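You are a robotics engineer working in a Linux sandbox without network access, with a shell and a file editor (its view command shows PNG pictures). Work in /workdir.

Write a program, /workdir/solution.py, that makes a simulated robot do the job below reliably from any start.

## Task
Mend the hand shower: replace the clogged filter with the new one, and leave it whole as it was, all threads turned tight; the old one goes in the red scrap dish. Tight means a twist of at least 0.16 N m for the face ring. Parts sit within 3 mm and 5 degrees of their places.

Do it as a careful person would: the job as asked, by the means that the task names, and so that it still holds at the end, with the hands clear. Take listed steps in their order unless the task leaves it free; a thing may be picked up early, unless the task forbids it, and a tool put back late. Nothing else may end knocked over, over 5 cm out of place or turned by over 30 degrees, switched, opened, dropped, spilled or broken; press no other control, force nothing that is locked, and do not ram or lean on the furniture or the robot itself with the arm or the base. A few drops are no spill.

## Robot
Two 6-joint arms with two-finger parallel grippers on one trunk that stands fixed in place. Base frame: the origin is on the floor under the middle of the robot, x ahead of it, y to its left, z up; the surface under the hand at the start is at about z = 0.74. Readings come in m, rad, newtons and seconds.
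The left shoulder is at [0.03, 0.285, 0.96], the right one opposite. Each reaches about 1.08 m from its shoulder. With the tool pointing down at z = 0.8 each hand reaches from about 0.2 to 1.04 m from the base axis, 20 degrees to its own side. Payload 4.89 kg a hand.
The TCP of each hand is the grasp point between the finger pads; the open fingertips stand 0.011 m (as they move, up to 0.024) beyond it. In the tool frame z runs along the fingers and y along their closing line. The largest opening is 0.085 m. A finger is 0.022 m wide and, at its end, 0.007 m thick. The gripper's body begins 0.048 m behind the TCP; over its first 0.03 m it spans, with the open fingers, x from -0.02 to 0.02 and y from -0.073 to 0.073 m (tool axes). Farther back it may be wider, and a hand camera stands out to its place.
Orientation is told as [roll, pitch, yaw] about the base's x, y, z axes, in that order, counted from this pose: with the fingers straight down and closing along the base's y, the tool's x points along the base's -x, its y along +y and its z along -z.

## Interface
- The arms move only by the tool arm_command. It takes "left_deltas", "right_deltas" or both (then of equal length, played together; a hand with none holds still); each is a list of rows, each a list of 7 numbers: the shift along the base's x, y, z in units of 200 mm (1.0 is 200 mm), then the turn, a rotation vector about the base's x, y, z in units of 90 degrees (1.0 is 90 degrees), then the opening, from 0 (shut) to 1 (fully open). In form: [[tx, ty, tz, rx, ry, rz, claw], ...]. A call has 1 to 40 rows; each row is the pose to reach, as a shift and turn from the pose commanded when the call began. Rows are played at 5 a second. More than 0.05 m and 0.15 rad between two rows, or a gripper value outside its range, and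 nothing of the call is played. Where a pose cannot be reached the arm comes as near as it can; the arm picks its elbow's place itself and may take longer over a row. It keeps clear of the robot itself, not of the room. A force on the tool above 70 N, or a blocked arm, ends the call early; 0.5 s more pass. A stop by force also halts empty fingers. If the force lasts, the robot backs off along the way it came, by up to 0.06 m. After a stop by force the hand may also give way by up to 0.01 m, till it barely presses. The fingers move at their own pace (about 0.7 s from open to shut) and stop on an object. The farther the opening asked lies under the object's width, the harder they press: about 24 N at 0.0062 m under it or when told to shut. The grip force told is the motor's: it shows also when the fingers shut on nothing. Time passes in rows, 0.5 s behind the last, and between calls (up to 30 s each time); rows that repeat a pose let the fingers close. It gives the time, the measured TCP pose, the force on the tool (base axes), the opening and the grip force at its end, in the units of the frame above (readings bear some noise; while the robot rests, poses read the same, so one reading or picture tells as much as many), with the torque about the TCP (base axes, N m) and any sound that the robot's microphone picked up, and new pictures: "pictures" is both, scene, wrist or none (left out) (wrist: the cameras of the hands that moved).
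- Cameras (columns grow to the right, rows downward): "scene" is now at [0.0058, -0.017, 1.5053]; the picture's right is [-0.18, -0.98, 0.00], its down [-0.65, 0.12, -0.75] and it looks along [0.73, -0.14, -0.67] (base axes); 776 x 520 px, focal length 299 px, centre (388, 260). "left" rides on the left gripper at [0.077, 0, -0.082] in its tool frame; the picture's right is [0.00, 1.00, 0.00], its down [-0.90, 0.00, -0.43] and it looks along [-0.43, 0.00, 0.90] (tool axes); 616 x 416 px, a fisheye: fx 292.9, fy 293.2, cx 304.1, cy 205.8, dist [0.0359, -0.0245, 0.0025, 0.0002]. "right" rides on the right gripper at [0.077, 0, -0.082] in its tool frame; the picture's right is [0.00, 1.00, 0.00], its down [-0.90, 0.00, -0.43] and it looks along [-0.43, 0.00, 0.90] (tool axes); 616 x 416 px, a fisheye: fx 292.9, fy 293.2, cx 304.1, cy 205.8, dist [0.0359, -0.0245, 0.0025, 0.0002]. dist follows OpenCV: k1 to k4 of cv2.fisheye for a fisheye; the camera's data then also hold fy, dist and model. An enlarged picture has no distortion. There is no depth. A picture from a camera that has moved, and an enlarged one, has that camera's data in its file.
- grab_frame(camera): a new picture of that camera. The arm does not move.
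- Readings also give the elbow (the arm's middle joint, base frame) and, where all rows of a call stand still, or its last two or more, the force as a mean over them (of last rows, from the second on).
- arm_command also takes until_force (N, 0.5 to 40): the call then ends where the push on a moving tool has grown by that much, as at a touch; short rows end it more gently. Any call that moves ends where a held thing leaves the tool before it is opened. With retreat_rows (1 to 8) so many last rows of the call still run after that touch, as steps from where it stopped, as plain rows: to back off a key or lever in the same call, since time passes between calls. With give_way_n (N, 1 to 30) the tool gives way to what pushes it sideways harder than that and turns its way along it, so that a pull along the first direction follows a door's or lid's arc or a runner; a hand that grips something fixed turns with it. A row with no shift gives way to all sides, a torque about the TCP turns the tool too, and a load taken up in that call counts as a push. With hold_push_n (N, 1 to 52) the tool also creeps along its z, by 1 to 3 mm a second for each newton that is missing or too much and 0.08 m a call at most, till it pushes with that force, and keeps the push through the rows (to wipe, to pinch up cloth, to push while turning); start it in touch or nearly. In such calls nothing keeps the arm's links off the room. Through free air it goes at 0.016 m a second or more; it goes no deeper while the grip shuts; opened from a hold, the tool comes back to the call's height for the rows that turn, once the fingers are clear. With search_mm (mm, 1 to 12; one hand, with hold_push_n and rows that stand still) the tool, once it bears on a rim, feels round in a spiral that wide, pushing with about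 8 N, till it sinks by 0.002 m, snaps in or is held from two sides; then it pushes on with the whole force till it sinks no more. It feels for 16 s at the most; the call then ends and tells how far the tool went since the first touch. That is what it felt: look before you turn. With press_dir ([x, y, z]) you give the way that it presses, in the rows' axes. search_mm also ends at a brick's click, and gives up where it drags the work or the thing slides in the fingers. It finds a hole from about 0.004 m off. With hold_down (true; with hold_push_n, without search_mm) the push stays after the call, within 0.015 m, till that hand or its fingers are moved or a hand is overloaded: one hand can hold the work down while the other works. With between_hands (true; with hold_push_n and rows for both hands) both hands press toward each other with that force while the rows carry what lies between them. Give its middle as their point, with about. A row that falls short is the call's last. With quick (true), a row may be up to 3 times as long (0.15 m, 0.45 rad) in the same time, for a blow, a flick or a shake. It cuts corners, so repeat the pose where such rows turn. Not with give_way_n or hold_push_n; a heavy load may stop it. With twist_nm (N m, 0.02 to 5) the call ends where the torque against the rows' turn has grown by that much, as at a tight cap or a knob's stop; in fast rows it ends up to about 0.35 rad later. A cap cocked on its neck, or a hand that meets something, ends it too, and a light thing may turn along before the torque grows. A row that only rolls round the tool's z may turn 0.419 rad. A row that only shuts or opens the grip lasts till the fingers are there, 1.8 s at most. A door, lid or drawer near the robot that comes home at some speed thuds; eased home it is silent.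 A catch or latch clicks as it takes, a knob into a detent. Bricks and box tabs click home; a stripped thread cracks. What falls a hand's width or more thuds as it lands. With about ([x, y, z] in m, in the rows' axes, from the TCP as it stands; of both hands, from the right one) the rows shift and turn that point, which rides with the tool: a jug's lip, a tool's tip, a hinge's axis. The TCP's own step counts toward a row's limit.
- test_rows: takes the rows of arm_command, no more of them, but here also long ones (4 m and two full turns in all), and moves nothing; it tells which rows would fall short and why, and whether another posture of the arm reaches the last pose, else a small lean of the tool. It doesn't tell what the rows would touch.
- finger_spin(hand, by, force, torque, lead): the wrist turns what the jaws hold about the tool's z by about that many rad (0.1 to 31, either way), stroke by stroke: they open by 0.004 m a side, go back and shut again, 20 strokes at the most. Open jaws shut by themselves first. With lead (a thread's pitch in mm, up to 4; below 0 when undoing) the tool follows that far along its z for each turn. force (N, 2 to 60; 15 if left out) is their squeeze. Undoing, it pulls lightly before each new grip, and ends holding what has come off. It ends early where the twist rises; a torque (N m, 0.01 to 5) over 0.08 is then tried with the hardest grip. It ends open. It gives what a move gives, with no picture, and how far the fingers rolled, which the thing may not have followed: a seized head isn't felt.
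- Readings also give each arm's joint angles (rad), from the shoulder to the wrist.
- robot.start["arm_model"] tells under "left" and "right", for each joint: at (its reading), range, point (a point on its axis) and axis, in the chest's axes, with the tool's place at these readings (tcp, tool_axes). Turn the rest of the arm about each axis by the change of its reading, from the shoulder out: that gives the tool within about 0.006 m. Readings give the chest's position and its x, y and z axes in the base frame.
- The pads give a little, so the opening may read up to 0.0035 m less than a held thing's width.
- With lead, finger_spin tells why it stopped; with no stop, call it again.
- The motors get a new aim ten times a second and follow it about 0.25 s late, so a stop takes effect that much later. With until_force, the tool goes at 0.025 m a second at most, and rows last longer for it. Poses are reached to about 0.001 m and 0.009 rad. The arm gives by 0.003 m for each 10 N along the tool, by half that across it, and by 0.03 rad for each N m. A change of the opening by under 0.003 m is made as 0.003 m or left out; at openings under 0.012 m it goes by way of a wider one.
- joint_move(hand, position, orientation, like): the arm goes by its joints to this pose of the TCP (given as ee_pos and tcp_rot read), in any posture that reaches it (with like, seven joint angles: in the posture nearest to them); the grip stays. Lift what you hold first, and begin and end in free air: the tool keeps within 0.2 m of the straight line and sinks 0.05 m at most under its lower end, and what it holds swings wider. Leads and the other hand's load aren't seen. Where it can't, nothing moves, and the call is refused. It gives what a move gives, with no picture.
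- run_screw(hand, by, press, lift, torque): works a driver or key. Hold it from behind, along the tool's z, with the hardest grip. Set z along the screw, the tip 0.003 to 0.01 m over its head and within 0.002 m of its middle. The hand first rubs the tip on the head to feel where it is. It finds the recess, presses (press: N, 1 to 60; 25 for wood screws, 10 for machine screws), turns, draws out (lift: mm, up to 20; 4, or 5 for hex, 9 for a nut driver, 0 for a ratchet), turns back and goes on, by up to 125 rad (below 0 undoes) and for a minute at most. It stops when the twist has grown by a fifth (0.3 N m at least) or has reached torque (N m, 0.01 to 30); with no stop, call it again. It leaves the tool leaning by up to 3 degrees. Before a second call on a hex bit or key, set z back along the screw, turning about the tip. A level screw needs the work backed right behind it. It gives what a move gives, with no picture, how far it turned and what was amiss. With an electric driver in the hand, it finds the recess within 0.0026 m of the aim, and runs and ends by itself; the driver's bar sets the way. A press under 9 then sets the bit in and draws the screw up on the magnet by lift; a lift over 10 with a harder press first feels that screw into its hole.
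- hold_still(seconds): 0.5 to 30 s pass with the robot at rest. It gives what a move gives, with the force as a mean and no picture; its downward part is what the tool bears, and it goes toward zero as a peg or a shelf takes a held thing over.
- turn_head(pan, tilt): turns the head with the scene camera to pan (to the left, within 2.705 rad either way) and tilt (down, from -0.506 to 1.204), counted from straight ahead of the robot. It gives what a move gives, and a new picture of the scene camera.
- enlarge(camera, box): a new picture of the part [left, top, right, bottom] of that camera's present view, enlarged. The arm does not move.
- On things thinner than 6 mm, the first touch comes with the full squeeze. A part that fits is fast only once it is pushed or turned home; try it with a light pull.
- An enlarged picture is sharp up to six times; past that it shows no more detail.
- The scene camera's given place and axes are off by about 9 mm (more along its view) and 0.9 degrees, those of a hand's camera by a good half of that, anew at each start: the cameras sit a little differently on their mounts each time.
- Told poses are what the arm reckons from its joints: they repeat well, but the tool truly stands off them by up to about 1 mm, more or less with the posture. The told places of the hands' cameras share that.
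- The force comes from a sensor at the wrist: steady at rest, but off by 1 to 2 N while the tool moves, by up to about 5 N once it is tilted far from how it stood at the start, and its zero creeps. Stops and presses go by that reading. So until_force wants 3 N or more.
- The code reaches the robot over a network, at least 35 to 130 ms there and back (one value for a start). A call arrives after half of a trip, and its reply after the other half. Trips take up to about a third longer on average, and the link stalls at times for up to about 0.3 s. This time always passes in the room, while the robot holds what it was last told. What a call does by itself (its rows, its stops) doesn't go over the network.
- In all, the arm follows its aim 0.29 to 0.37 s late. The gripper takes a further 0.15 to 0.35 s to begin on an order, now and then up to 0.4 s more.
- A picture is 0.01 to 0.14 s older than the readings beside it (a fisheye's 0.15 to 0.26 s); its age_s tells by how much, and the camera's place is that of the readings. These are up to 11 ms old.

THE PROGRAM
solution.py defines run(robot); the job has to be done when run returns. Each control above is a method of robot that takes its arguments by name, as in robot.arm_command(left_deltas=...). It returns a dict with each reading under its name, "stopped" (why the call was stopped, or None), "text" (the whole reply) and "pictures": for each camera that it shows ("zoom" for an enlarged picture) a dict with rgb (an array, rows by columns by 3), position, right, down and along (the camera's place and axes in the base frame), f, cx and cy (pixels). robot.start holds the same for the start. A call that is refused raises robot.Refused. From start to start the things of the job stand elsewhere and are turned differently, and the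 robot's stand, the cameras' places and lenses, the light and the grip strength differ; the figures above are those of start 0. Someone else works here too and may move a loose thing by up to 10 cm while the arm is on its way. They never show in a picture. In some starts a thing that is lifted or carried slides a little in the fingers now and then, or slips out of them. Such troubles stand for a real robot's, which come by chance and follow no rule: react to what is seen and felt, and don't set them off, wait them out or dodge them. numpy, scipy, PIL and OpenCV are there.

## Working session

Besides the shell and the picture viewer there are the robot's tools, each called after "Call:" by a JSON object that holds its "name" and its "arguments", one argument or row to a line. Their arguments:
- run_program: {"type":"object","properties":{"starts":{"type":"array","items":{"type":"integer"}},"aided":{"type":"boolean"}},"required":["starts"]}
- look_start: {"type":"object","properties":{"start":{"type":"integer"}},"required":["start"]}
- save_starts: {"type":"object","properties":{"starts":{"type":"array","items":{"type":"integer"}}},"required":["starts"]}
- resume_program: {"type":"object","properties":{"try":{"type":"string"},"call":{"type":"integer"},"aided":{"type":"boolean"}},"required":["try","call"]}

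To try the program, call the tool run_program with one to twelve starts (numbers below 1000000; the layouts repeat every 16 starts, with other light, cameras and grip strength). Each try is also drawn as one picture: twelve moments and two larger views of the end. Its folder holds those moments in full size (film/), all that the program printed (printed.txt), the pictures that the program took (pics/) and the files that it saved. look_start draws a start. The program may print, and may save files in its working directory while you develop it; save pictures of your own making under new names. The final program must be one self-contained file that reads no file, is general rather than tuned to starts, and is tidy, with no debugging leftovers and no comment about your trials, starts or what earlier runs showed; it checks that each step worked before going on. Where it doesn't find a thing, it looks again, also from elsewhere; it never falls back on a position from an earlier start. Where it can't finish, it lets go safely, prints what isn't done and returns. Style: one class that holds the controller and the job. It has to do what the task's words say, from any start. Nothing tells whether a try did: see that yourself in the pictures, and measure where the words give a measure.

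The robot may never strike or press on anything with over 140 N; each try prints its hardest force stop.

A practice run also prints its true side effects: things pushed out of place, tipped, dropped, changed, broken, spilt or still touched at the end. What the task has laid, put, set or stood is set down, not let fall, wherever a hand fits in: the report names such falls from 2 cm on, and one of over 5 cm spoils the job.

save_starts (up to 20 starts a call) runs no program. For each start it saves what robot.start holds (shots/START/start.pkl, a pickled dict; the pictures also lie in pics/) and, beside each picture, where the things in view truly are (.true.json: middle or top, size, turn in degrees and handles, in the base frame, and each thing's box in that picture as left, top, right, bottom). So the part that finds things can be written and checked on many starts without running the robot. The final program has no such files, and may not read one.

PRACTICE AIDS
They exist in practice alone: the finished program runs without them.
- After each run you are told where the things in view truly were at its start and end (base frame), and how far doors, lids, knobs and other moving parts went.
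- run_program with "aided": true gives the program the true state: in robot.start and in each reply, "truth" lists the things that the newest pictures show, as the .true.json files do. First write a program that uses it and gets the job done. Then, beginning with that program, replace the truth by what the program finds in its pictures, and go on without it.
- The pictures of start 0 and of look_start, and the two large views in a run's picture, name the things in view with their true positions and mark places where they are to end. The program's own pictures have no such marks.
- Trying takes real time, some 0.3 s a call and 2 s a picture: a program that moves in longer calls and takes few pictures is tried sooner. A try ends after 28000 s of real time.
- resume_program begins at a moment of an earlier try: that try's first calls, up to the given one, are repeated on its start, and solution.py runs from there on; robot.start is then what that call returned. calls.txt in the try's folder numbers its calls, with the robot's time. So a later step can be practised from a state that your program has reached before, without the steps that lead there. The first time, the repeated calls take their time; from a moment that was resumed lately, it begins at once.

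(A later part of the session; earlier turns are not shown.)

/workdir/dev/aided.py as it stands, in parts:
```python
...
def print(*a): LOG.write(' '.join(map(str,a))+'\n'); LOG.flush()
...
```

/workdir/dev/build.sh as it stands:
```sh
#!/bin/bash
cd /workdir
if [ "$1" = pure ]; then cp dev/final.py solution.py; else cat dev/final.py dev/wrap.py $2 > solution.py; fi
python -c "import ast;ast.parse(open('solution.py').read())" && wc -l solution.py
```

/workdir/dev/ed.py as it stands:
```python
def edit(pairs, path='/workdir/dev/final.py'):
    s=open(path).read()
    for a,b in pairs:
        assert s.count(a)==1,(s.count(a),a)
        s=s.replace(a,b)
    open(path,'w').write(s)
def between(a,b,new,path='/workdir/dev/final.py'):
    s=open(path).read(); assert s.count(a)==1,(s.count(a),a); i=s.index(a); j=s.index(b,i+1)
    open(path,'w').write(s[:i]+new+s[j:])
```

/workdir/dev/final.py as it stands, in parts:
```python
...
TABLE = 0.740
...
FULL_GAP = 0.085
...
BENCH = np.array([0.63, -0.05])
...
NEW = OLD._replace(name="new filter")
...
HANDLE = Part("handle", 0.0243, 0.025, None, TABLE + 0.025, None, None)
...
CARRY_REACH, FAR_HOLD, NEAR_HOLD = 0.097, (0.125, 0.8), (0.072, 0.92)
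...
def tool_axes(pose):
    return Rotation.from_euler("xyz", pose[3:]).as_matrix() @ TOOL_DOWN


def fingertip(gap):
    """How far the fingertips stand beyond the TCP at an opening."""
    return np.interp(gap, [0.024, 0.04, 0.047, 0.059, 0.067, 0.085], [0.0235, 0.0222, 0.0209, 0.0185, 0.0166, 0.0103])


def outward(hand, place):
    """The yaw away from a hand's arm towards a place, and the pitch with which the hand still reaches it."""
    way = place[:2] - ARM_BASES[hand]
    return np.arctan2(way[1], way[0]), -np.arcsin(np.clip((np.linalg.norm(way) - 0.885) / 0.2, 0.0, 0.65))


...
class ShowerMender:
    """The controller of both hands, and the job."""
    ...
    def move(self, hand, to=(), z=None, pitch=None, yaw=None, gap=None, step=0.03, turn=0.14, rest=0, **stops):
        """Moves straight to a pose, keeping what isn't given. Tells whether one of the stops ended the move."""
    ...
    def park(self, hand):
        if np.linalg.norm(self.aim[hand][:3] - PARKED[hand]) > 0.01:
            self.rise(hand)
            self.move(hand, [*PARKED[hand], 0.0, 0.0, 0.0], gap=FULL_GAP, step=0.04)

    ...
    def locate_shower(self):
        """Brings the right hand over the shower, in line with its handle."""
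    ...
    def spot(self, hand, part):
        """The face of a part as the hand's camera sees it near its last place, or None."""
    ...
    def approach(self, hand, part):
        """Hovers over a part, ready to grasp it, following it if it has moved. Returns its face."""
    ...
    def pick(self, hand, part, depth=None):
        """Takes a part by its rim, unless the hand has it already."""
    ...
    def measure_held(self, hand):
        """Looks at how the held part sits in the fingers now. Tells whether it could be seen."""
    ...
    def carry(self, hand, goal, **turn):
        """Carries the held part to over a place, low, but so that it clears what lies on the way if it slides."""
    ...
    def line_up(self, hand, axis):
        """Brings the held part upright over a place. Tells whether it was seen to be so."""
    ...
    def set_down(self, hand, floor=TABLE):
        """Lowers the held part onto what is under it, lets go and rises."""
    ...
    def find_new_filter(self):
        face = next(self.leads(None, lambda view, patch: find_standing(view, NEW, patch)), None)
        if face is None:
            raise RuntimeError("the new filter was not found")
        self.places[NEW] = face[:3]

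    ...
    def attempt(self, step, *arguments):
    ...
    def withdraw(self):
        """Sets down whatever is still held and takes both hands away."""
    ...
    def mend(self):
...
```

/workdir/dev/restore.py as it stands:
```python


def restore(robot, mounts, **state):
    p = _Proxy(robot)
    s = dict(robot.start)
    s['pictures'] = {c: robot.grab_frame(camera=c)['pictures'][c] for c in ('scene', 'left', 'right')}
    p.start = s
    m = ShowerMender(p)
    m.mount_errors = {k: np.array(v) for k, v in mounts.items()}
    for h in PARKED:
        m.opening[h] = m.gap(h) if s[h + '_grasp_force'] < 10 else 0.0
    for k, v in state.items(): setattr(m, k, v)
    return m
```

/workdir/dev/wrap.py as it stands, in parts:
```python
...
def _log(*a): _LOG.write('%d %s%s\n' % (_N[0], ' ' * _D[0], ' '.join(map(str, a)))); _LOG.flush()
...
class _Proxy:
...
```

```bash
cd /workdir && cp dev/final.py dev/final_v027.py && python - <<'E'
import sys; sys.path.insert(0,'dev')
from ed import edit
edit([
('''def direction(angle):
''','''def handle_lean(place, heading):
    """The roll and pitch with which the right hand, in line with the handle, still reaches a place."""
    yaw, pitch = outward("right", place - [0.015, 0.0])
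    return pitch * direction(yaw - heading + np.pi / 2)


def direction(angle):
'''),
('''                self.move("right", [*over, TABLE + 0.145, 0.0, 0.0, heading], gap=FULL_GAP, rest=2)
''','''                self.move("right", [*over, TABLE + 0.145, *handle_lean(over, heading), heading], gap=FULL_GAP, rest=2)
'''),
('''        grip = np.r_[self.head + CARRY_REACH * direction(self.heading), TABLE + 0.002 + fingertip(HANDLE.width)]
        self.move("right", grip[:2], z=grip[2] + 0.045, yaw=self.heading, gap=0.055, rest=1)
''','''        start, goal = self.head + CARRY_REACH * direction(self.heading), head + CARRY_REACH * direction(heading)
        lean = max(handle_lean(start, self.heading), handle_lean(goal, heading), key=np.linalg.norm)
        tips = np.r_[start, TABLE + 0.002 + 0.016 * np.linalg.norm(lean)]
        grip = tips - tool_axes([*tips, *lean, self.heading])[:, 2] * fingertip(HANDLE.width)
        self.move("right", [*grip[:2], grip[2] + 0.045, *lean, self.heading], gap=0.055, rest=1)
'''),
('''self.move("right", head + CARRY_REACH * direction(heading), yaw=heading, step=0.025, rest=1)''',
 '''self.move("right", goal, yaw=heading, step=0.025, rest=1)'''),
('''                self.dish = None
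                self.carry("right", [BENCH[0], spot[1]], pitch=0.0)
                self.set_down("right")
''','''                self.carry("right", [BENCH[0], spot[1]], pitch=0.0)
                self.set_down("right")
                self.dish = None
'''),
('''                with suppress(InterruptedError):
                    self.move(hand, z=TABLE + 0.02''','''                with suppress(InterruptedError, self.robot.Refused):
                    self.move(hand, z=TABLE + 0.02'''),
('''            with suppress(InterruptedError):
                self.move(hand, gap=max''','''            with suppress(InterruptedError, self.robot.Refused):
                self.move(hand, gap=max'''),
("except (RuntimeError, InterruptedError, self.robot.Refused) as trouble:","except (RuntimeError, InterruptedError, ValueError, self.robot.Refused) as trouble:"),
])
E
cat > dev/stage.py <<'E'


def _truth(robot, name):
    for t in robot.start['truth'] if isinstance(robot.start['truth'], list) else sum(robot.start['truth'].values(), []):
        if t.get('name') == name: return t
def run(robot):
    m = ShowerMender(_Proxy(robot))
    try:
        m.find_new_filter()
        m.locate_shower()
        y = m.head[1]
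        print('layout head', m.head, m.heading)
        if y > -0.04:      # layout 3: room beside the tray for a far shower
            m.attempt(m.move_shower, np.array([0.875, -0.025]), np.radians(-41))
        elif y < -0.155:   # layout 4
            m.attempt(m.move_shower, np.array([0.965, -0.09]), np.radians(-120))
        else:              # new filter far out
            m.park('right')
            m.pick('left', NEW)
            far = np.array([0.985, 0.03]) if m.heading > -1.3 else np.array([0.985, 0.14])
            m.carry('left', [0.66, 0.1], pitch=m.aim['left'][4]); m.line_up('left', np.array([0.66, 0.1])); m.set_down('left')
            m.places[NEW] = m.approach('left', NEW)[:3]
            yaw, pitch = outward('left', far)
            m.grasp_turn = lambda hand, part: (yaw, pitch)
            m.pick('left', NEW)
            m.move('left', z=m.aim['left'][2] + 0.03)
            m.carry('left', far); m.measure_held('left'); m.set_down('left')
        print('staged', m.head, m.heading, m.places.get(NEW))
        m.withdraw()
        _log('STAGED')
        ShowerMender.mend(restore(robot, {}))
    except Exception: print(traceback.format_exc()[-900:])
E
cat dev/restore.py dev/stage.py > /tmp/extra.py; awk 'length>120{print FILENAME": "FNR": "length}' dev/final.py; dev/build.sh dev /tmp/extra.py
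```

```text
1136 solution.py
```

Call:
{"name": "run_program", "arguments": {
  "starts": [3,4,5,1],
  "aided": true
}}

```text
start 3: the program ran to its end; ended at 147 s after 94 calls; force stops 0; side effects: none; picture: runs/028_start3/film.png
truly, at the start (base frame, m): hand shower middle [0.754, -0.085, 0.758], turned -102.0 degrees; new filter middle [0.814, 0.128, 0.765], turned -104.0 degrees; spray plate middle [0.769, -0.015, 0.784], turned -102.0 degrees; face ring middle [0.769, -0.015, 0.775], turned -102.0 degrees; red scrap dish top [0.882, -0.355, 0.744], turned -107.0 degrees; red scrap dish middle [0.882, -0.355, 0.752], turned -107.0 degrees; spares tray middle [0.849, 0.193, 0.745], turned -88.0 degrees
truly, at the end (base frame, m): hand shower middle [0.926, -0.069, 0.758], turned -43.0 degrees; new filter middle [0.814, 0.128, 0.765], turned -104.0 degrees; spray plate middle [0.874, -0.02, 0.784], turned -42.0 degrees; face ring middle [0.874, -0.02, 0.775], turned -43.0 degrees; red scrap dish top [0.882, -0.355, 0.744], turned -107.0 degrees; blue pyjama top middle [0.843, 0.529, 0.776], its own corners (two of the hem, then the upper outer ends) [[0.764, 0.525, 0.745], [0.836, 0.533, 0.745], [0.892, 0.431, 0.745], [0.788, 0.606, 0.745]], the middle of its top edge [0.927, 0.506, 0.749], 20% lying open; wash tub middle [0.84, 0.52, 0.785], turned -90.0 degrees
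layout head [ 0.7664 -0.0203] -1.7802358370342162
staged [ 0.8757 -0.0261] -0.7504915783575618 [0.8333 0.1307 0.782 ]
Stopped, as the hand shower was not found. Not done: unscrew the face ring, take off the face ring, take off the spray plate, take out the clogged filter, check the empty cup, put in the new filter, put the spray plate back, put the face ring back, tighten the face ring, lay the shower back, put the clogged filter in the scrap dish.

start 4: the program ran to its end; ended at 156 s after 125 calls; force stops 0; side effects: none; picture: runs/028_start4/film.png
truly, at the start (base frame, m): hand shower middle [0.83, -0.239, 0.758], turned -89.0 degrees; new filter middle [0.86, 0.071, 0.765], turned -22.0 degrees; spray plate middle [0.829, -0.167, 0.784], turned -89.0 degrees; face ring middle [0.829, -0.167, 0.775], turned -89.0 degrees; red scrap dish top [0.916, -0.465, 0.744], turned -118.0 degrees; red scrap dish middle [0.916, -0.465, 0.752], turned -118.0 degrees
truly, at the end (base frame, m): hand shower middle [0.926, -0.158, 0.758], turned -120.0 degrees; new filter middle [0.86, 0.071, 0.765], turned -22.0 degrees; spray plate middle [0.962, -0.096, 0.784], turned -120.0 degrees; face ring middle [0.963, -0.096, 0.775], turned -120.0 degrees; red scrap dish top [0.916, -0.465, 0.744], turned -118.0 degrees
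layout head [ 0.8276 -0.16  ] -1.5533430342749532
staged [ 0.9651 -0.09  ] -2.0943951023931953 [0.8848 0.0492 0.782 ]
Trying again: the left hand was stopped in row 6 (left hand): the arm was blocked (forearm on something outside); the commanded pose is now the measured one.
Trying again: the handle is not between the fingers.
Trying again: the handle is not between the fingers.
Trying again: the handle is not between the fingers.
Trying again: the handle is not between the fingers.
Trying again: the handle is not between the fingers.
Trying again: the handle is not between the fingers.
Trying again: the handle is not between the fingers.
Trying again: the handle is not between the fingers.
Trying again: the handle is not between the fingers.
Trying again: the handle is not between the fingers.
Trying again: the handle is not between the fingers.
Trying again: the handle is not between the fingers.
Stopped, as it failed again and again. Not done: unscrew the face ring, take off the face ring, take off the spray plate, take out the clogged filter, check the empty cup, put in the new filter, put the spray plate back, put the face ring back, tighten the face ring, lay the shower back, put the clogged filter in the scrap dish.

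start 5: the program ran to its end; ended at 66 s after 49 calls; force stops 0; side effects: sh filter is still touched; picture: runs/028_start5/film.png
truly, at the start (base frame, m): hand shower middle [0.871, -0.188, 0.758], turned -77.0 degrees; new filter middle [0.884, 0.03, 0.765], turned -77.0 degrees; spray plate middle [0.855, -0.118, 0.784], turned -77.0 degrees; face ring middle [0.855, -0.118, 0.775], turned -77.0 degrees; red scrap dish top [0.979, -0.411, 0.744], turned -71.0 degrees; spares tray middle [0.907, 0.102, 0.745], turned -95.0 degrees; red scrap dish middle [0.979, -0.411, 0.752], turned -71.0 degrees
truly, at the end (base frame, m): hand shower middle [0.871, -0.188, 0.758], turned -77.0 degrees; new filter middle [0.994, 0.138, 0.786], turned -77.0 degrees; spray plate middle [0.855, -0.118, 0.784], turned -77.0 degrees; face ring middle [0.855, -0.118, 0.775], turned -77.0 degrees; red scrap dish top [0.979, -0.411, 0.744], turned -71.0 degrees; spares tray middle [0.907, 0.102, 0.745], turned -95.0 degrees; shower leaflet middle [1.147, -0.096, 0.873], turned -86.0 degrees; wash tub middle [0.89, 0.47, 0.785], turned -90.0 degrees; blue pyjama top middle [0.893, 0.479, 0.776], its own corners (two of the hem, then the upper outer ends) [[0.814, 0.475, 0.745], [0.886, 0.483, 0.745], [0.942, 0.381, 0.745], [0.838, 0.556, 0.745]], the middle of its top edge [0.977, 0.456, 0.749], 20% lying open
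layout head [ 0.8524 -0.1235] -1.3089969389957472
Traceback (most recent call last):
  File "solution.py", line 1131, in run
    m.carry('left', far); m.measure_held('left'); m.set_down('left')
                                                  ~~~~~~~~~~^^^^^^^^
  File "solution.py", line 827, in set_down
    raise InterruptedError(f"something is in the way under the {part.name}")
InterruptedError: something is in the way under the new filter

start 1: the program ran to its end; ended at 149 s after 112 calls; force stops 0; side effects: none; picture: runs/028_start1/film.png
truly, at the start (base frame, m): hand shower middle [0.9, -0.205, 0.758], turned -101.0 degrees; new filter middle [0.867, 0.064, 0.765], turned 23.0 degrees; spray plate middle [0.914, -0.135, 0.784], turned -101.0 degrees; face ring middle [0.914, -0.135, 0.775], turned -101.0 degrees; red scrap dish top [0.923, -0.407, 0.744], turned -84.0 degrees; spares tray middle [0.855, 0.095, 0.745], turned -90.0 degrees; wash tub middle [0.84, 0.47, 0.785], turned -90.0 degrees; blue pyjama top middle [0.843, 0.479, 0.776], its own corners (two of the hem, then the upper outer ends) [[0.764, 0.475, 0.745], [0.836, 0.483, 0.745], [0.892, 0.381, 0.745], [0.788, 0.556, 0.745]], the middle of its top edge [0.927, 0.456, 0.749], 20% lying open
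truly, at the end (base frame, m): hand shower middle [0.9, -0.205, 0.758], turned -101.0 degrees; new filter middle [0.993, 0.138, 0.76], turned 20.0 degrees; spray plate middle [0.914, -0.135, 0.784], turned -101.0 degrees; face ring middle [0.914, -0.135, 0.775], turned -101.0 degrees; red scrap dish top [0.923, -0.407, 0.744], turned -84.0 degrees
layout head [ 0.917  -0.1266] -1.7627825445142729
staged [ 0.917  -0.1266] -1.7627825445142729 [0.993  0.1305 0.78  ]
Stopped, as the hand shower was not found. Not done: unscrew the face ring, take off the face ring, take off the spray plate, take out the clogged filter, check the empty cup, put in the new filter, put the spray plate back, put the face ring back, tighten the face ring, lay the shower back, put the clogged filter in the scrap dish.
```

```bash
cd /workdir && for s in 1 4; do echo == $s; awk '/STAGED/{p=1} p' runs/028_start$s/log.txt | cut -c1-200 | head -62; done; echo; head -12 runs/028_start4/calls.txt
```

```text
== 1
56 STAGED
56 > find_scrap_dish
57  pic turn_head None
58  . l 82.1 [441.3, 439.7, 1082.9] [-0.002, 0.003, 0.005] F [0.2, -0.6, -0.6] Tz 0.03 g 0.0852 
59  . r 83.8 [553.6, -665.2, 1051.1] [0.005, -0.002, 0.0] F [0.6, 1.1, -0.7] Tz -0.01 g 0.0852 
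60  pic enlarge scene
60  = find_dish  None
61  pic enlarge scene
61  = find_dish  None
62  pic enlarge scene
62  = find_dish  None
63  pic enlarge scene
63  = find_dish  [ 0.925 -0.429]
64 pic turn_head None
65 pic enlarge scene
65 = find_part new filter None
66 pic enlarge scene
66 = find_part new filter None
67 pic enlarge scene
67 = find_part new filter [ 0.9926  0.1199  0.782   0.     -0.    ]
67 > unscrew_ring
67  > hold_shower (0.1250,0.8000)
67   > move_shower [ 0.63 -0.05] -1.5708
67    > locate_shower
68     pic turn_head None
69     pic enlarge scene
69     = find_part spray plate [ 0.9192 -0.1533  0.7925 -0.     -0.    ]
70     . r 91.8 [922.6, -367.7, 885.1] [0.0, 0.003, -1.572] F [0.0, 0.2, 0.6] Tz 0.0 g 0.0852 
71     pic enlarge right
71     = find_part spray plate None
72     pic grab_frame right
72     = find_part spray plate None
73     . r 95.6 [553.0, -665.2, 1050.9] [0.003, 0.0, 0.003] F [-0.2, 0.2, -0.1] Tz -0.01 g 0.0852 
74     pic enlarge scene
74     = find_part spray plate None
75     pic enlarge scene
75     = find_part spray plate None
76     pic enlarge scene
76     = find_part spray plate None
77     pic enlarge scene
77     = find_part spray plate None
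78     pic enlarge scene
78     = find_part spray plate None
79     pic turn_head None
80     pic enlarge scene
80     = find_part spray plate [ 0.9192 -0.1532  0.7925 -0.     -0.    ]
81     . r 103.7 [922.5, -368.4, 885.4] [0.002, -0.004, -1.573] F [-0.3, 0.4, 0.6] Tz -0.01 g 0.0852 
82     pic enlarge right
82     = find_part spray plate None
83     pic grab_frame right
83     = find_part spray plate None
84     . r 107.8 [552.9, -665.0, 1050.2] [0.002, 0.0, -0.002] F [0.6, 0.4, -0.4] Tz 0.0 g 0.0852 
85     pic enlarge scene
85     = find_part spray plate None
86     pic enlarge scene
86     = find_part spray plate None
87     pic enlarge scene
87     = find_part spray plate None
88     pic enlarge scene
88     = find_part spray plate None
89     pic enlarge scene
89     = find_part spray plate None
== 4
30 STAGED
30 > find_scrap_dish
31  pic turn_head None
32  . l 43.6 [551.5, 440.7, 1032.3] [-0.005, 0.0, -0.003] F [0.5, 0.4, 0.1] Tz -0.01 g 0.0851 stopped in row 6 (left hand): the arm was blocked (forearm on somethin the left forearm leant on something
32 <! find_scrap_dish InterruptedError('the left hand was stopped in row 6 (left hand): the arm was blocked (forearm on something outside); the commanded pose is now the measured one')
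32 > find_scrap_dish
33  pic turn_head None
34  . l 46.2 [550.4, 319.8, 1050.0] [-0.002, 0.0, -0.003] F [0.1, 0.3, 0.2] Tz 0.0 g 0.0851  stops so far: 1
35  . r 47.7 [479.6, -626.7, 1049.4] [0.004, 0.002, -0.004] F [-0.1, -0.3, -0.1] Tz 0.01 g 0.0851  stops so far: 1
36  pic enlarge scene
36  = find_dish  None
37  pic enlarge scene
37  = find_dish  None
38  pic enlarge scene
38  = find_dish  None
39  pic enlarge scene
39  = find_dish  [ 0.9327 -0.4876]
40 pic turn_head None
41 pic enlarge scene
41 = find_part new filter None
42 pic enlarge scene
42 = find_part new filter None
43 pic enlarge scene
43 = find_part new filter [ 0.8848  0.0492  0.782  -0.     -0.    ]
43 > unscrew_ring
43  > hold_shower (0.1250,0.8000)
43   > move_shower [ 0.63 -0.05] -1.5708
43    > locate_shower
44     pic turn_head None
45     pic enlarge scene
45     = find_part spray plate [ 0.9865 -0.1192  0.7925 -0.     -0.    ]
46     . r 56.3 [916.6, -296.0, 883.9] [0.3, 0.086, -1.571] F [0.0, -0.6, -0.7] Tz 0.06 g 0.0851  stops so far: 1
47     pic enlarge right
47     = find_part spray plate [ 0.9637 -0.0854  0.7925  0.     -0.    ]
47     = find_heading  -2.0943951023931953
48     . r 58.9 [868.5, -255.6, 883.4] [0.091, 0.1, -2.095] F [0.7, -0.7, 0.8] Tz 0.04 g 0.0851  stops so far: 1
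49     pic enlarge right
49     = find_part spray plate [ 0.9674 -0.0876  0.7925  0.     -0.    ]
49     = find_heading  -2.111848394913139
50    . r 60.6 [846.8, -297.6, 809.6] [0.005, 0.003, -2.119] F [0.3, 1.0, 0.3] Tz 0.02 g 0.0551  stops so far: 1
51    . r 63.2 [846.6, -297.9, 764.3] [0.005, 0.003, -2.117] F [0.1, -0.5, 0.1] Tz 0.02 g 0.0551  stops so far: 1
52    pic grab_frame right
52   <! move_shower InterruptedError('the handle is not between the fingers')
52  <! hold_shower InterruptedError('the handle is not between the fingers')
52 <! unscrew_ring InterruptedError('the handle is not between the fingers')
52 > unscrew_ring
52  > hold_shower (0.1250,0.8000)
52   > move_shower [ 0.63 -0.05] -1.5708
52    > locate_shower
53     . r 65.0 [846.7, -297.7, 859.3] [0.005, 0.003, -2.119] F [0.4, -1.0, -0.1] Tz 0.0 g 0.0551  stops so far: 1
54     . r 66.5 [871.6, -257.7, 884.1] [0.094, 0.113, -2.113] F [-0.2, -0.3, -0.3] Tz 0.02 g 0.0851  stops so far: 1
55     pic enlarge right
55     = find_part spray plate [ 0.9672 -0.0877  0.7925  0.     -0.    ]
55     = find_heading  -2.111848394913139
56    . r 68.3 [847.1, -298.1, 809.5] [0.004, 0.008, -2.119] F [0.3, 0.3, 0.7] Tz 0.01 g 0.0551  stops so far: 1
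57    . r 71.0 [846.9, -297.9, 764.6] [0.004, 0.008, -2.119] F [0.1, -0.2, 0.6] Tz 0.03 g 0.0551  stops so far: 1
58    pic grab_frame right
58   <! move_shower InterruptedError('the handle is not between the fingers')
58  <! hold_shower InterruptedError('the handle is not between the fingers')
58 <! unscrew_ring InterruptedError('the handle is not between the fingers')
58 > unscrew_ring
58  > hold_shower (0.1250,0.8000)

1 1.2 s turn_head
2 3.1 s arm_command
3 4.8 s arm_command
4 4.8 s enlarge
5 5.1 s enlarge
6 5.3 s enlarge
7 6.5 s turn_head
8 6.6 s enlarge
9 11.1 s arm_command
10 11.1 s enlarge
11 12.8 s arm_command
12 12.9 s enlarge
```

```bash
cd /workdir && python - <<'E'
import sys; sys.path.insert(0,'dev')
from ed import edit
edit([("s = dict(robot.start)","s = dict(robot.hold_still(seconds=0.5))")],'/workdir/dev/restore.py')
edit([("far = np.array([0.985, 0.03]) if m.heading > -1.3 else np.array([0.985, 0.14])","far = np.array([0.955, 0.05]) if m.heading > -1.5 else np.array([0.985, 0.14])"),
("m.set_down('left')\n        print('staged'","m.set_down('left', TABLE + (0.005 if far[1] < 0.1 else 0))\n        print('staged'")],'/workdir/dev/stage.py')
E
cat dev/restore.py dev/stage.py > /tmp/extra.py; dev/build.sh dev /tmp/extra.py
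```

```text
1136 solution.py
```

Call:
{"name": "run_program", "arguments": {
  "starts": [3,4,5,1],
  "aided": true
}}

```text
start 3: the program ran to its end; ended at 687 s after 402 calls; force stops 0; side effects: none; picture: runs/029_start3/film.png
truly, at the start (base frame, m): hand shower middle [0.754, -0.085, 0.758], turned -102.0 degrees; new filter middle [0.814, 0.128, 0.765], turned -104.0 degrees; spray plate middle [0.769, -0.015, 0.784], turned -102.0 degrees; face ring middle [0.769, -0.015, 0.775], turned -102.0 degrees; red scrap dish top [0.882, -0.355, 0.744], turned -107.0 degrees; red scrap dish middle [0.882, -0.355, 0.752], turned -107.0 degrees; spares tray middle [0.849, 0.193, 0.745], turned -88.0 degrees
truly, at the end (base frame, m): hand shower middle [0.932, -0.073, 0.758], turned -42.0 degrees; new filter middle [0.878, -0.026, 0.768], turned -121.0 degrees; spray plate middle [0.878, -0.026, 0.784], turned -49.0 degrees; face ring middle [0.878, -0.025, 0.775], turned -41.0 degrees; clogged filter middle [0.852, -0.366, 0.764], turned 179.0 degrees; red scrap dish top [0.882, -0.355, 0.744], turned -107.0 degrees; spares tray middle [0.849, 0.193, 0.745], turned -88.0 degrees
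layout head [ 0.7664 -0.0202] -1.7802358370342162
staged [ 0.8756 -0.0266] -0.7155849933176751 [0.8334 0.1306 0.782 ]
Trying again: the new filter slipped out of the fingers.
Trying again: the fingers met something beside the clogged filter.
Done: the new filter is in, the ring is tight and the clogged filter is in the scrap dish.

start 4: the program ran to its end; ended at 650 s after 386 calls; force stops 0; side effects: none; picture: runs/029_start4/film.png
truly, at the start (base frame, m): hand shower middle [0.83, -0.239, 0.758], turned -89.0 degrees; new filter middle [0.86, 0.071, 0.765], turned -22.0 degrees; spray plate middle [0.829, -0.167, 0.784], turned -89.0 degrees; face ring middle [0.829, -0.167, 0.775], turned -89.0 degrees; red scrap dish top [0.916, -0.465, 0.744], turned -118.0 degrees; red scrap dish middle [0.916, -0.465, 0.752], turned -118.0 degrees
truly, at the end (base frame, m): hand shower middle [0.928, -0.153, 0.758], turned -120.0 degrees; spray plate middle [0.964, -0.09, 0.784], turned -122.0 degrees; face ring middle [0.964, -0.09, 0.775], turned -115.0 degrees; clogged filter middle [0.896, -0.462, 0.764], turned -133.0 degrees; red scrap dish top [0.916, -0.465, 0.744], turned -118.0 degrees
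layout head [ 0.828  -0.1601] -1.5533430342749532
staged [ 0.9636 -0.0902] -2.0943951023931953 [0.8846 0.0492 0.782 ]
Done: the new filter is in, the ring is tight and the clogged filter is in the scrap dish.

start 5: the program ran to its end; ended at 692 s after 429 calls; force stops 0; side effects: none; picture: runs/029_start5/film.png
truly, at the start (base frame, m): hand shower middle [0.871, -0.188, 0.758], turned -77.0 degrees; new filter middle [0.884, 0.03, 0.765], turned -77.0 degrees; spray plate middle [0.855, -0.118, 0.784], turned -77.0 degrees; face ring middle [0.855, -0.118, 0.775], turned -77.0 degrees; red scrap dish top [0.979, -0.411, 0.744], turned -71.0 degrees; spares tray middle [0.907, 0.102, 0.745], turned -95.0 degrees; red scrap dish middle [0.979, -0.411, 0.752], turned -71.0 degrees
truly, at the end (base frame, m): hand shower middle [0.871, -0.193, 0.758], turned -75.0 degrees; spray plate middle [0.853, -0.123, 0.784], turned -82.0 degrees; face ring middle [0.852, -0.123, 0.775], turned -76.0 degrees; clogged filter middle [0.966, -0.414, 0.764], turned -131.0 degrees; red scrap dish top [0.979, -0.411, 0.744], turned -71.0 degrees
layout head [ 0.8528 -0.1234] -1.3089969389957472
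staged [ 0.8528 -0.1234] -1.3089969389957472 [0.961  0.0491 0.785 ]
Done: the new filter is in, the ring is tight and the clogged filter is in the scrap dish.

start 1: the program ran to its end; ended at 707 s after 428 calls; force stops 0; side effects: none; picture: runs/029_start1/film.png
truly, at the start (base frame, m): hand shower middle [0.9, -0.205, 0.758], turned -101.0 degrees; new filter middle [0.867, 0.064, 0.765], turned 23.0 degrees; spray plate middle [0.914, -0.135, 0.784], turned -101.0 degrees; face ring middle [0.914, -0.135, 0.775], turned -101.0 degrees; red scrap dish top [0.923, -0.407, 0.744], turned -84.0 degrees; spares tray middle [0.855, 0.095, 0.745], turned -90.0 degrees; wash tub middle [0.84, 0.47, 0.785], turned -90.0 degrees; blue pyjama top middle [0.843, 0.479, 0.776], its own corners (two of the hem, then the upper outer ends) [[0.764, 0.475, 0.745], [0.836, 0.483, 0.745], [0.892, 0.381, 0.745], [0.788, 0.556, 0.745]], the middle of its top edge [0.927, 0.456, 0.749], 20% lying open
truly, at the end (base frame, m): hand shower middle [0.903, -0.198, 0.758], turned -101.0 degrees; new filter middle [0.917, -0.128, 0.768], turned -65.0 degrees; spray plate middle [0.916, -0.128, 0.784], turned -107.0 degrees; face ring middle [0.916, -0.128, 0.775], turned -102.0 degrees; clogged filter middle [0.891, -0.399, 0.764], turned -130.0 degrees; red scrap dish top [0.923, -0.407, 0.744], turned -84.0 degrees; blue pyjama top middle [0.843, 0.479, 0.776], its own corners (two of the hem, then the upper outer ends) [[0.764, 0.475, 0.745], [0.836, 0.483, 0.745], [0.892, 0.381, 0.745], [0.788, 0.556, 0.745]], the middle of its top edge [0.927, 0.456, 0.749], 20% lying open; wash tub middle [0.84, 0.47, 0.785], turned -90.0 degrees
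layout head [ 0.9167 -0.1269] -1.7627825445142729
staged [ 0.9167 -0.1269] -1.7627825445142729 [0.9927 0.1297 0.78  ]
Done: the new filter is in, the ring is tight and the clogged filter is in the scrap dish.
```

```bash
cd /workdir && L=runs/029_start3/log.txt; grep -n "<! " $L | cut -c1-140; n=$(grep -n "slipped" $L | head -1 | cut -d: -f1); sed -n "$((n-6)),$((n+8))p" $L | cut -c1-170; echo ...; awk '/> scrap_old_filter/{p=1} p' $L | cut -c1-170 | head -28
```

```text
322:202  <! carry InterruptedError('the new filter slipped out of the fingers')
323:202 <! put_on InterruptedError('the new filter slipped out of the fingers')
571:361  <! pick InterruptedError('the fingers met something beside the clogged filter')
572:361 <! scrap_old_filter InterruptedError('the fingers met something beside the clogged filter')
199   pic enlarge left
199   = find_part new filter [0.8141 0.1292 0.7852 0.0055 0.0088]
200   . l 339.1 [814.5, 129.5, 797.0] [0.003, 0.003, -0.368] F [1.1, -0.3, -0.1] Tz -0.01 g 0.0605 
201   . l 341.5 [814.5, 129.3, 797.2] [0.005, 0.003, -0.368] F [0.1, -0.6, 2.8] Tz -0.01 g 0.0395 
201  > carry left [ 0.63   -0.0459]
202   . l 344.4 [814.2, 129.2, 838.2] [0.003, 0.003, -0.368] F [0.4, 0.4, -1.1] Tz -0.02 g 0.0285 stopped in row 11 (left hand): the held thing left the tool; the comma
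202  <! carry InterruptedError('the new filter slipped out of the fingers')
202 <! put_on InterruptedError('the new filter slipped out of the fingers')
203 . l 345.9 [814.2, 129.2, 838.2] [0.003, 0.003, -0.368] F [0.1, 0.5, -1.1] Tz -0.03 g 0.0447 
203 > put_on new filter
203  > hold_shower (0.0720,0.9200)
203  > pick left new filter
203   > approach left new filter
204    . l 347.0 [814.4, 129.5, 859.9] [0.003, 0.002, -0.368] F [0.9, -0.1, -0.8] Tz -0.02 g 0.0447 
205    . l 348.4 [814.4, 129.5, 859.9] [0.003, 0.002, -0.368] F [0.9, -0.2, -0.6] Tz -0.04 g 0.0607 
...
357 > scrap_old_filter
357  > pick right clogged filter
357   > approach right clogged filter
358    . r 634.7 [535.4, -5.5, 860.1] [0.005, 0.006, 0.716] F [0.1, 0.1, -0.6] Tz -0.01 g 0.06 
359    pic enlarge right
359    = find_part clogged filter [ 0.5336 -0.0081  0.7802 -0.015   0.0172]
359   < approach [ 0.5337 -0.008   0.78    0.      0.    ]
360   . r 636.2 [534.1, -8.3, 817.3] [0.005, 0.005, 0.714] F [0.2, 0.1, -0.3] Tz 0.01 g 0.06 
361   . r 638.4 [534.9, -8.2, 792.4] [0.008, 0.005, 0.716] F [0.2, -0.3, 1.7] Tz 0.01 g 0.06 stopped in row 7 (right hand): the force on the tool changed by as muc
361  <! pick InterruptedError('the fingers met something beside the clogged filter')
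361 <! scrap_old_filter InterruptedError('the fingers met something beside the clogged filter')
361 > scrap_old_filter
361  > pick right clogged filter
361   > approach right clogged filter
362    . r 639.9 [534.3, -8.1, 859.5] [0.005, 0.005, 0.714] F [-0.1, 0.0, -1.0] Tz 0.0 g 0.06 
363    . r 642.3 [534.1, -8.0, 859.8] [0.007, 0.005, 1.517] F [-0.1, -0.2, -0.7] Tz -0.01 g 0.06 
364    pic enlarge right
364    = find_part clogged filter None
365    pic grab_frame right
365    = find_part clogged filter [0.4999 0.0376 0.7792 0.0053 0.0159]
366    . r 644.4 [500.3, 36.9, 859.7] [0.004, 0.007, 1.602] F [0.2, -0.4, -0.6] Tz -0.01 g 0.06 
367    pic enlarge right
367    = find_part clogged filter [ 0.4995  0.0374  0.7802 -0.0187 -0.0075]
367   < approach [0.4995 0.0375 0.78   0.     0.    ]
368   . r 645.9 [499.7, 37.1, 816.9] [0.004, 0.007, 1.602] F [-0.2, 0.0, -0.9] Tz 0.0 g 0.06 
369   . r 648.8 [500.0, 36.8, 773.6] [0.004, 0.007, 1.602] F [-0.1, -0.1, 0.0] Tz 0.01 g 0.06 
370   pic enlarge right
370   = find_part clogged filter [ 0.4991  0.0379  0.7792 -0.015  -0.0077]
```

```bash
cd /workdir && dev/build.sh pure && python - <<'E'
import ast,re
s=open('solution.py').read(); t=ast.parse(s)
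defs=[n.name for n in ast.walk(t) if isinstance(n,ast.FunctionDef)]
consts=[x.id for n in t.body if isinstance(n,ast.Assign) for tg in n.targets for x in ast.walk(tg) if isinstance(x,ast.Name)]
imps=[a.asname or a.name for n in t.body if isinstance(n,(ast.Import,ast.ImportFrom)) for a in n.names]
print('used once:',[d for d in defs+consts+imps if len(re.findall(r'\b'+d+r'\b',s))<2])
print('classes:',[n.name for n in ast.walk(t) if isinstance(n,ast.ClassDef)])
print('longest line',max(map(len,s.split('\n'))))
E
grep -n -E "open\(|truth|pickle|imread|imwrite|print\(|#" solution.py | cut -c1-150
```

```text
1043 solution.py
used once: ['__init__']
classes: ['ShowerMender']
longest line 119
21:# The robot and its table.
33:# The shower. A part is gripped depth under its top, and fitted is the height of that top on the head.
34:# An edge is a circle's radius, its drop under the top, and the arc that shows, in degrees from the camera.
52:# Where parts wait, from the bench; and the right hand's holds, as distance from the head and pitch.
56:# How far a face may differ from its guess, as standard deviations.
352:        self.in_tool = {}      # the middle and the normal of each held part's face, in tool axes
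353:        self.places = {}       # where the top of each loose part was last seen
355:        self.blocked = 0       # how often the fingers have met something on their way down in this step
356:        self.top = PLATE       # what the shower's head shows from above
363:    # Moving and feeling
467:    # Looking
539:    # The shower
659:    # Loose parts
839:    # The ring's thread
906:    # The job
998:                print(f"Trying again: {trouble}.")
1035:            print("Done: the new filter is in, the ring is tight and the clogged filter is in the scrap dish.")
1037:            print(f"Stopped, as {trouble}. Not done: {', '.join(step[0] for step in steps)}.")
```

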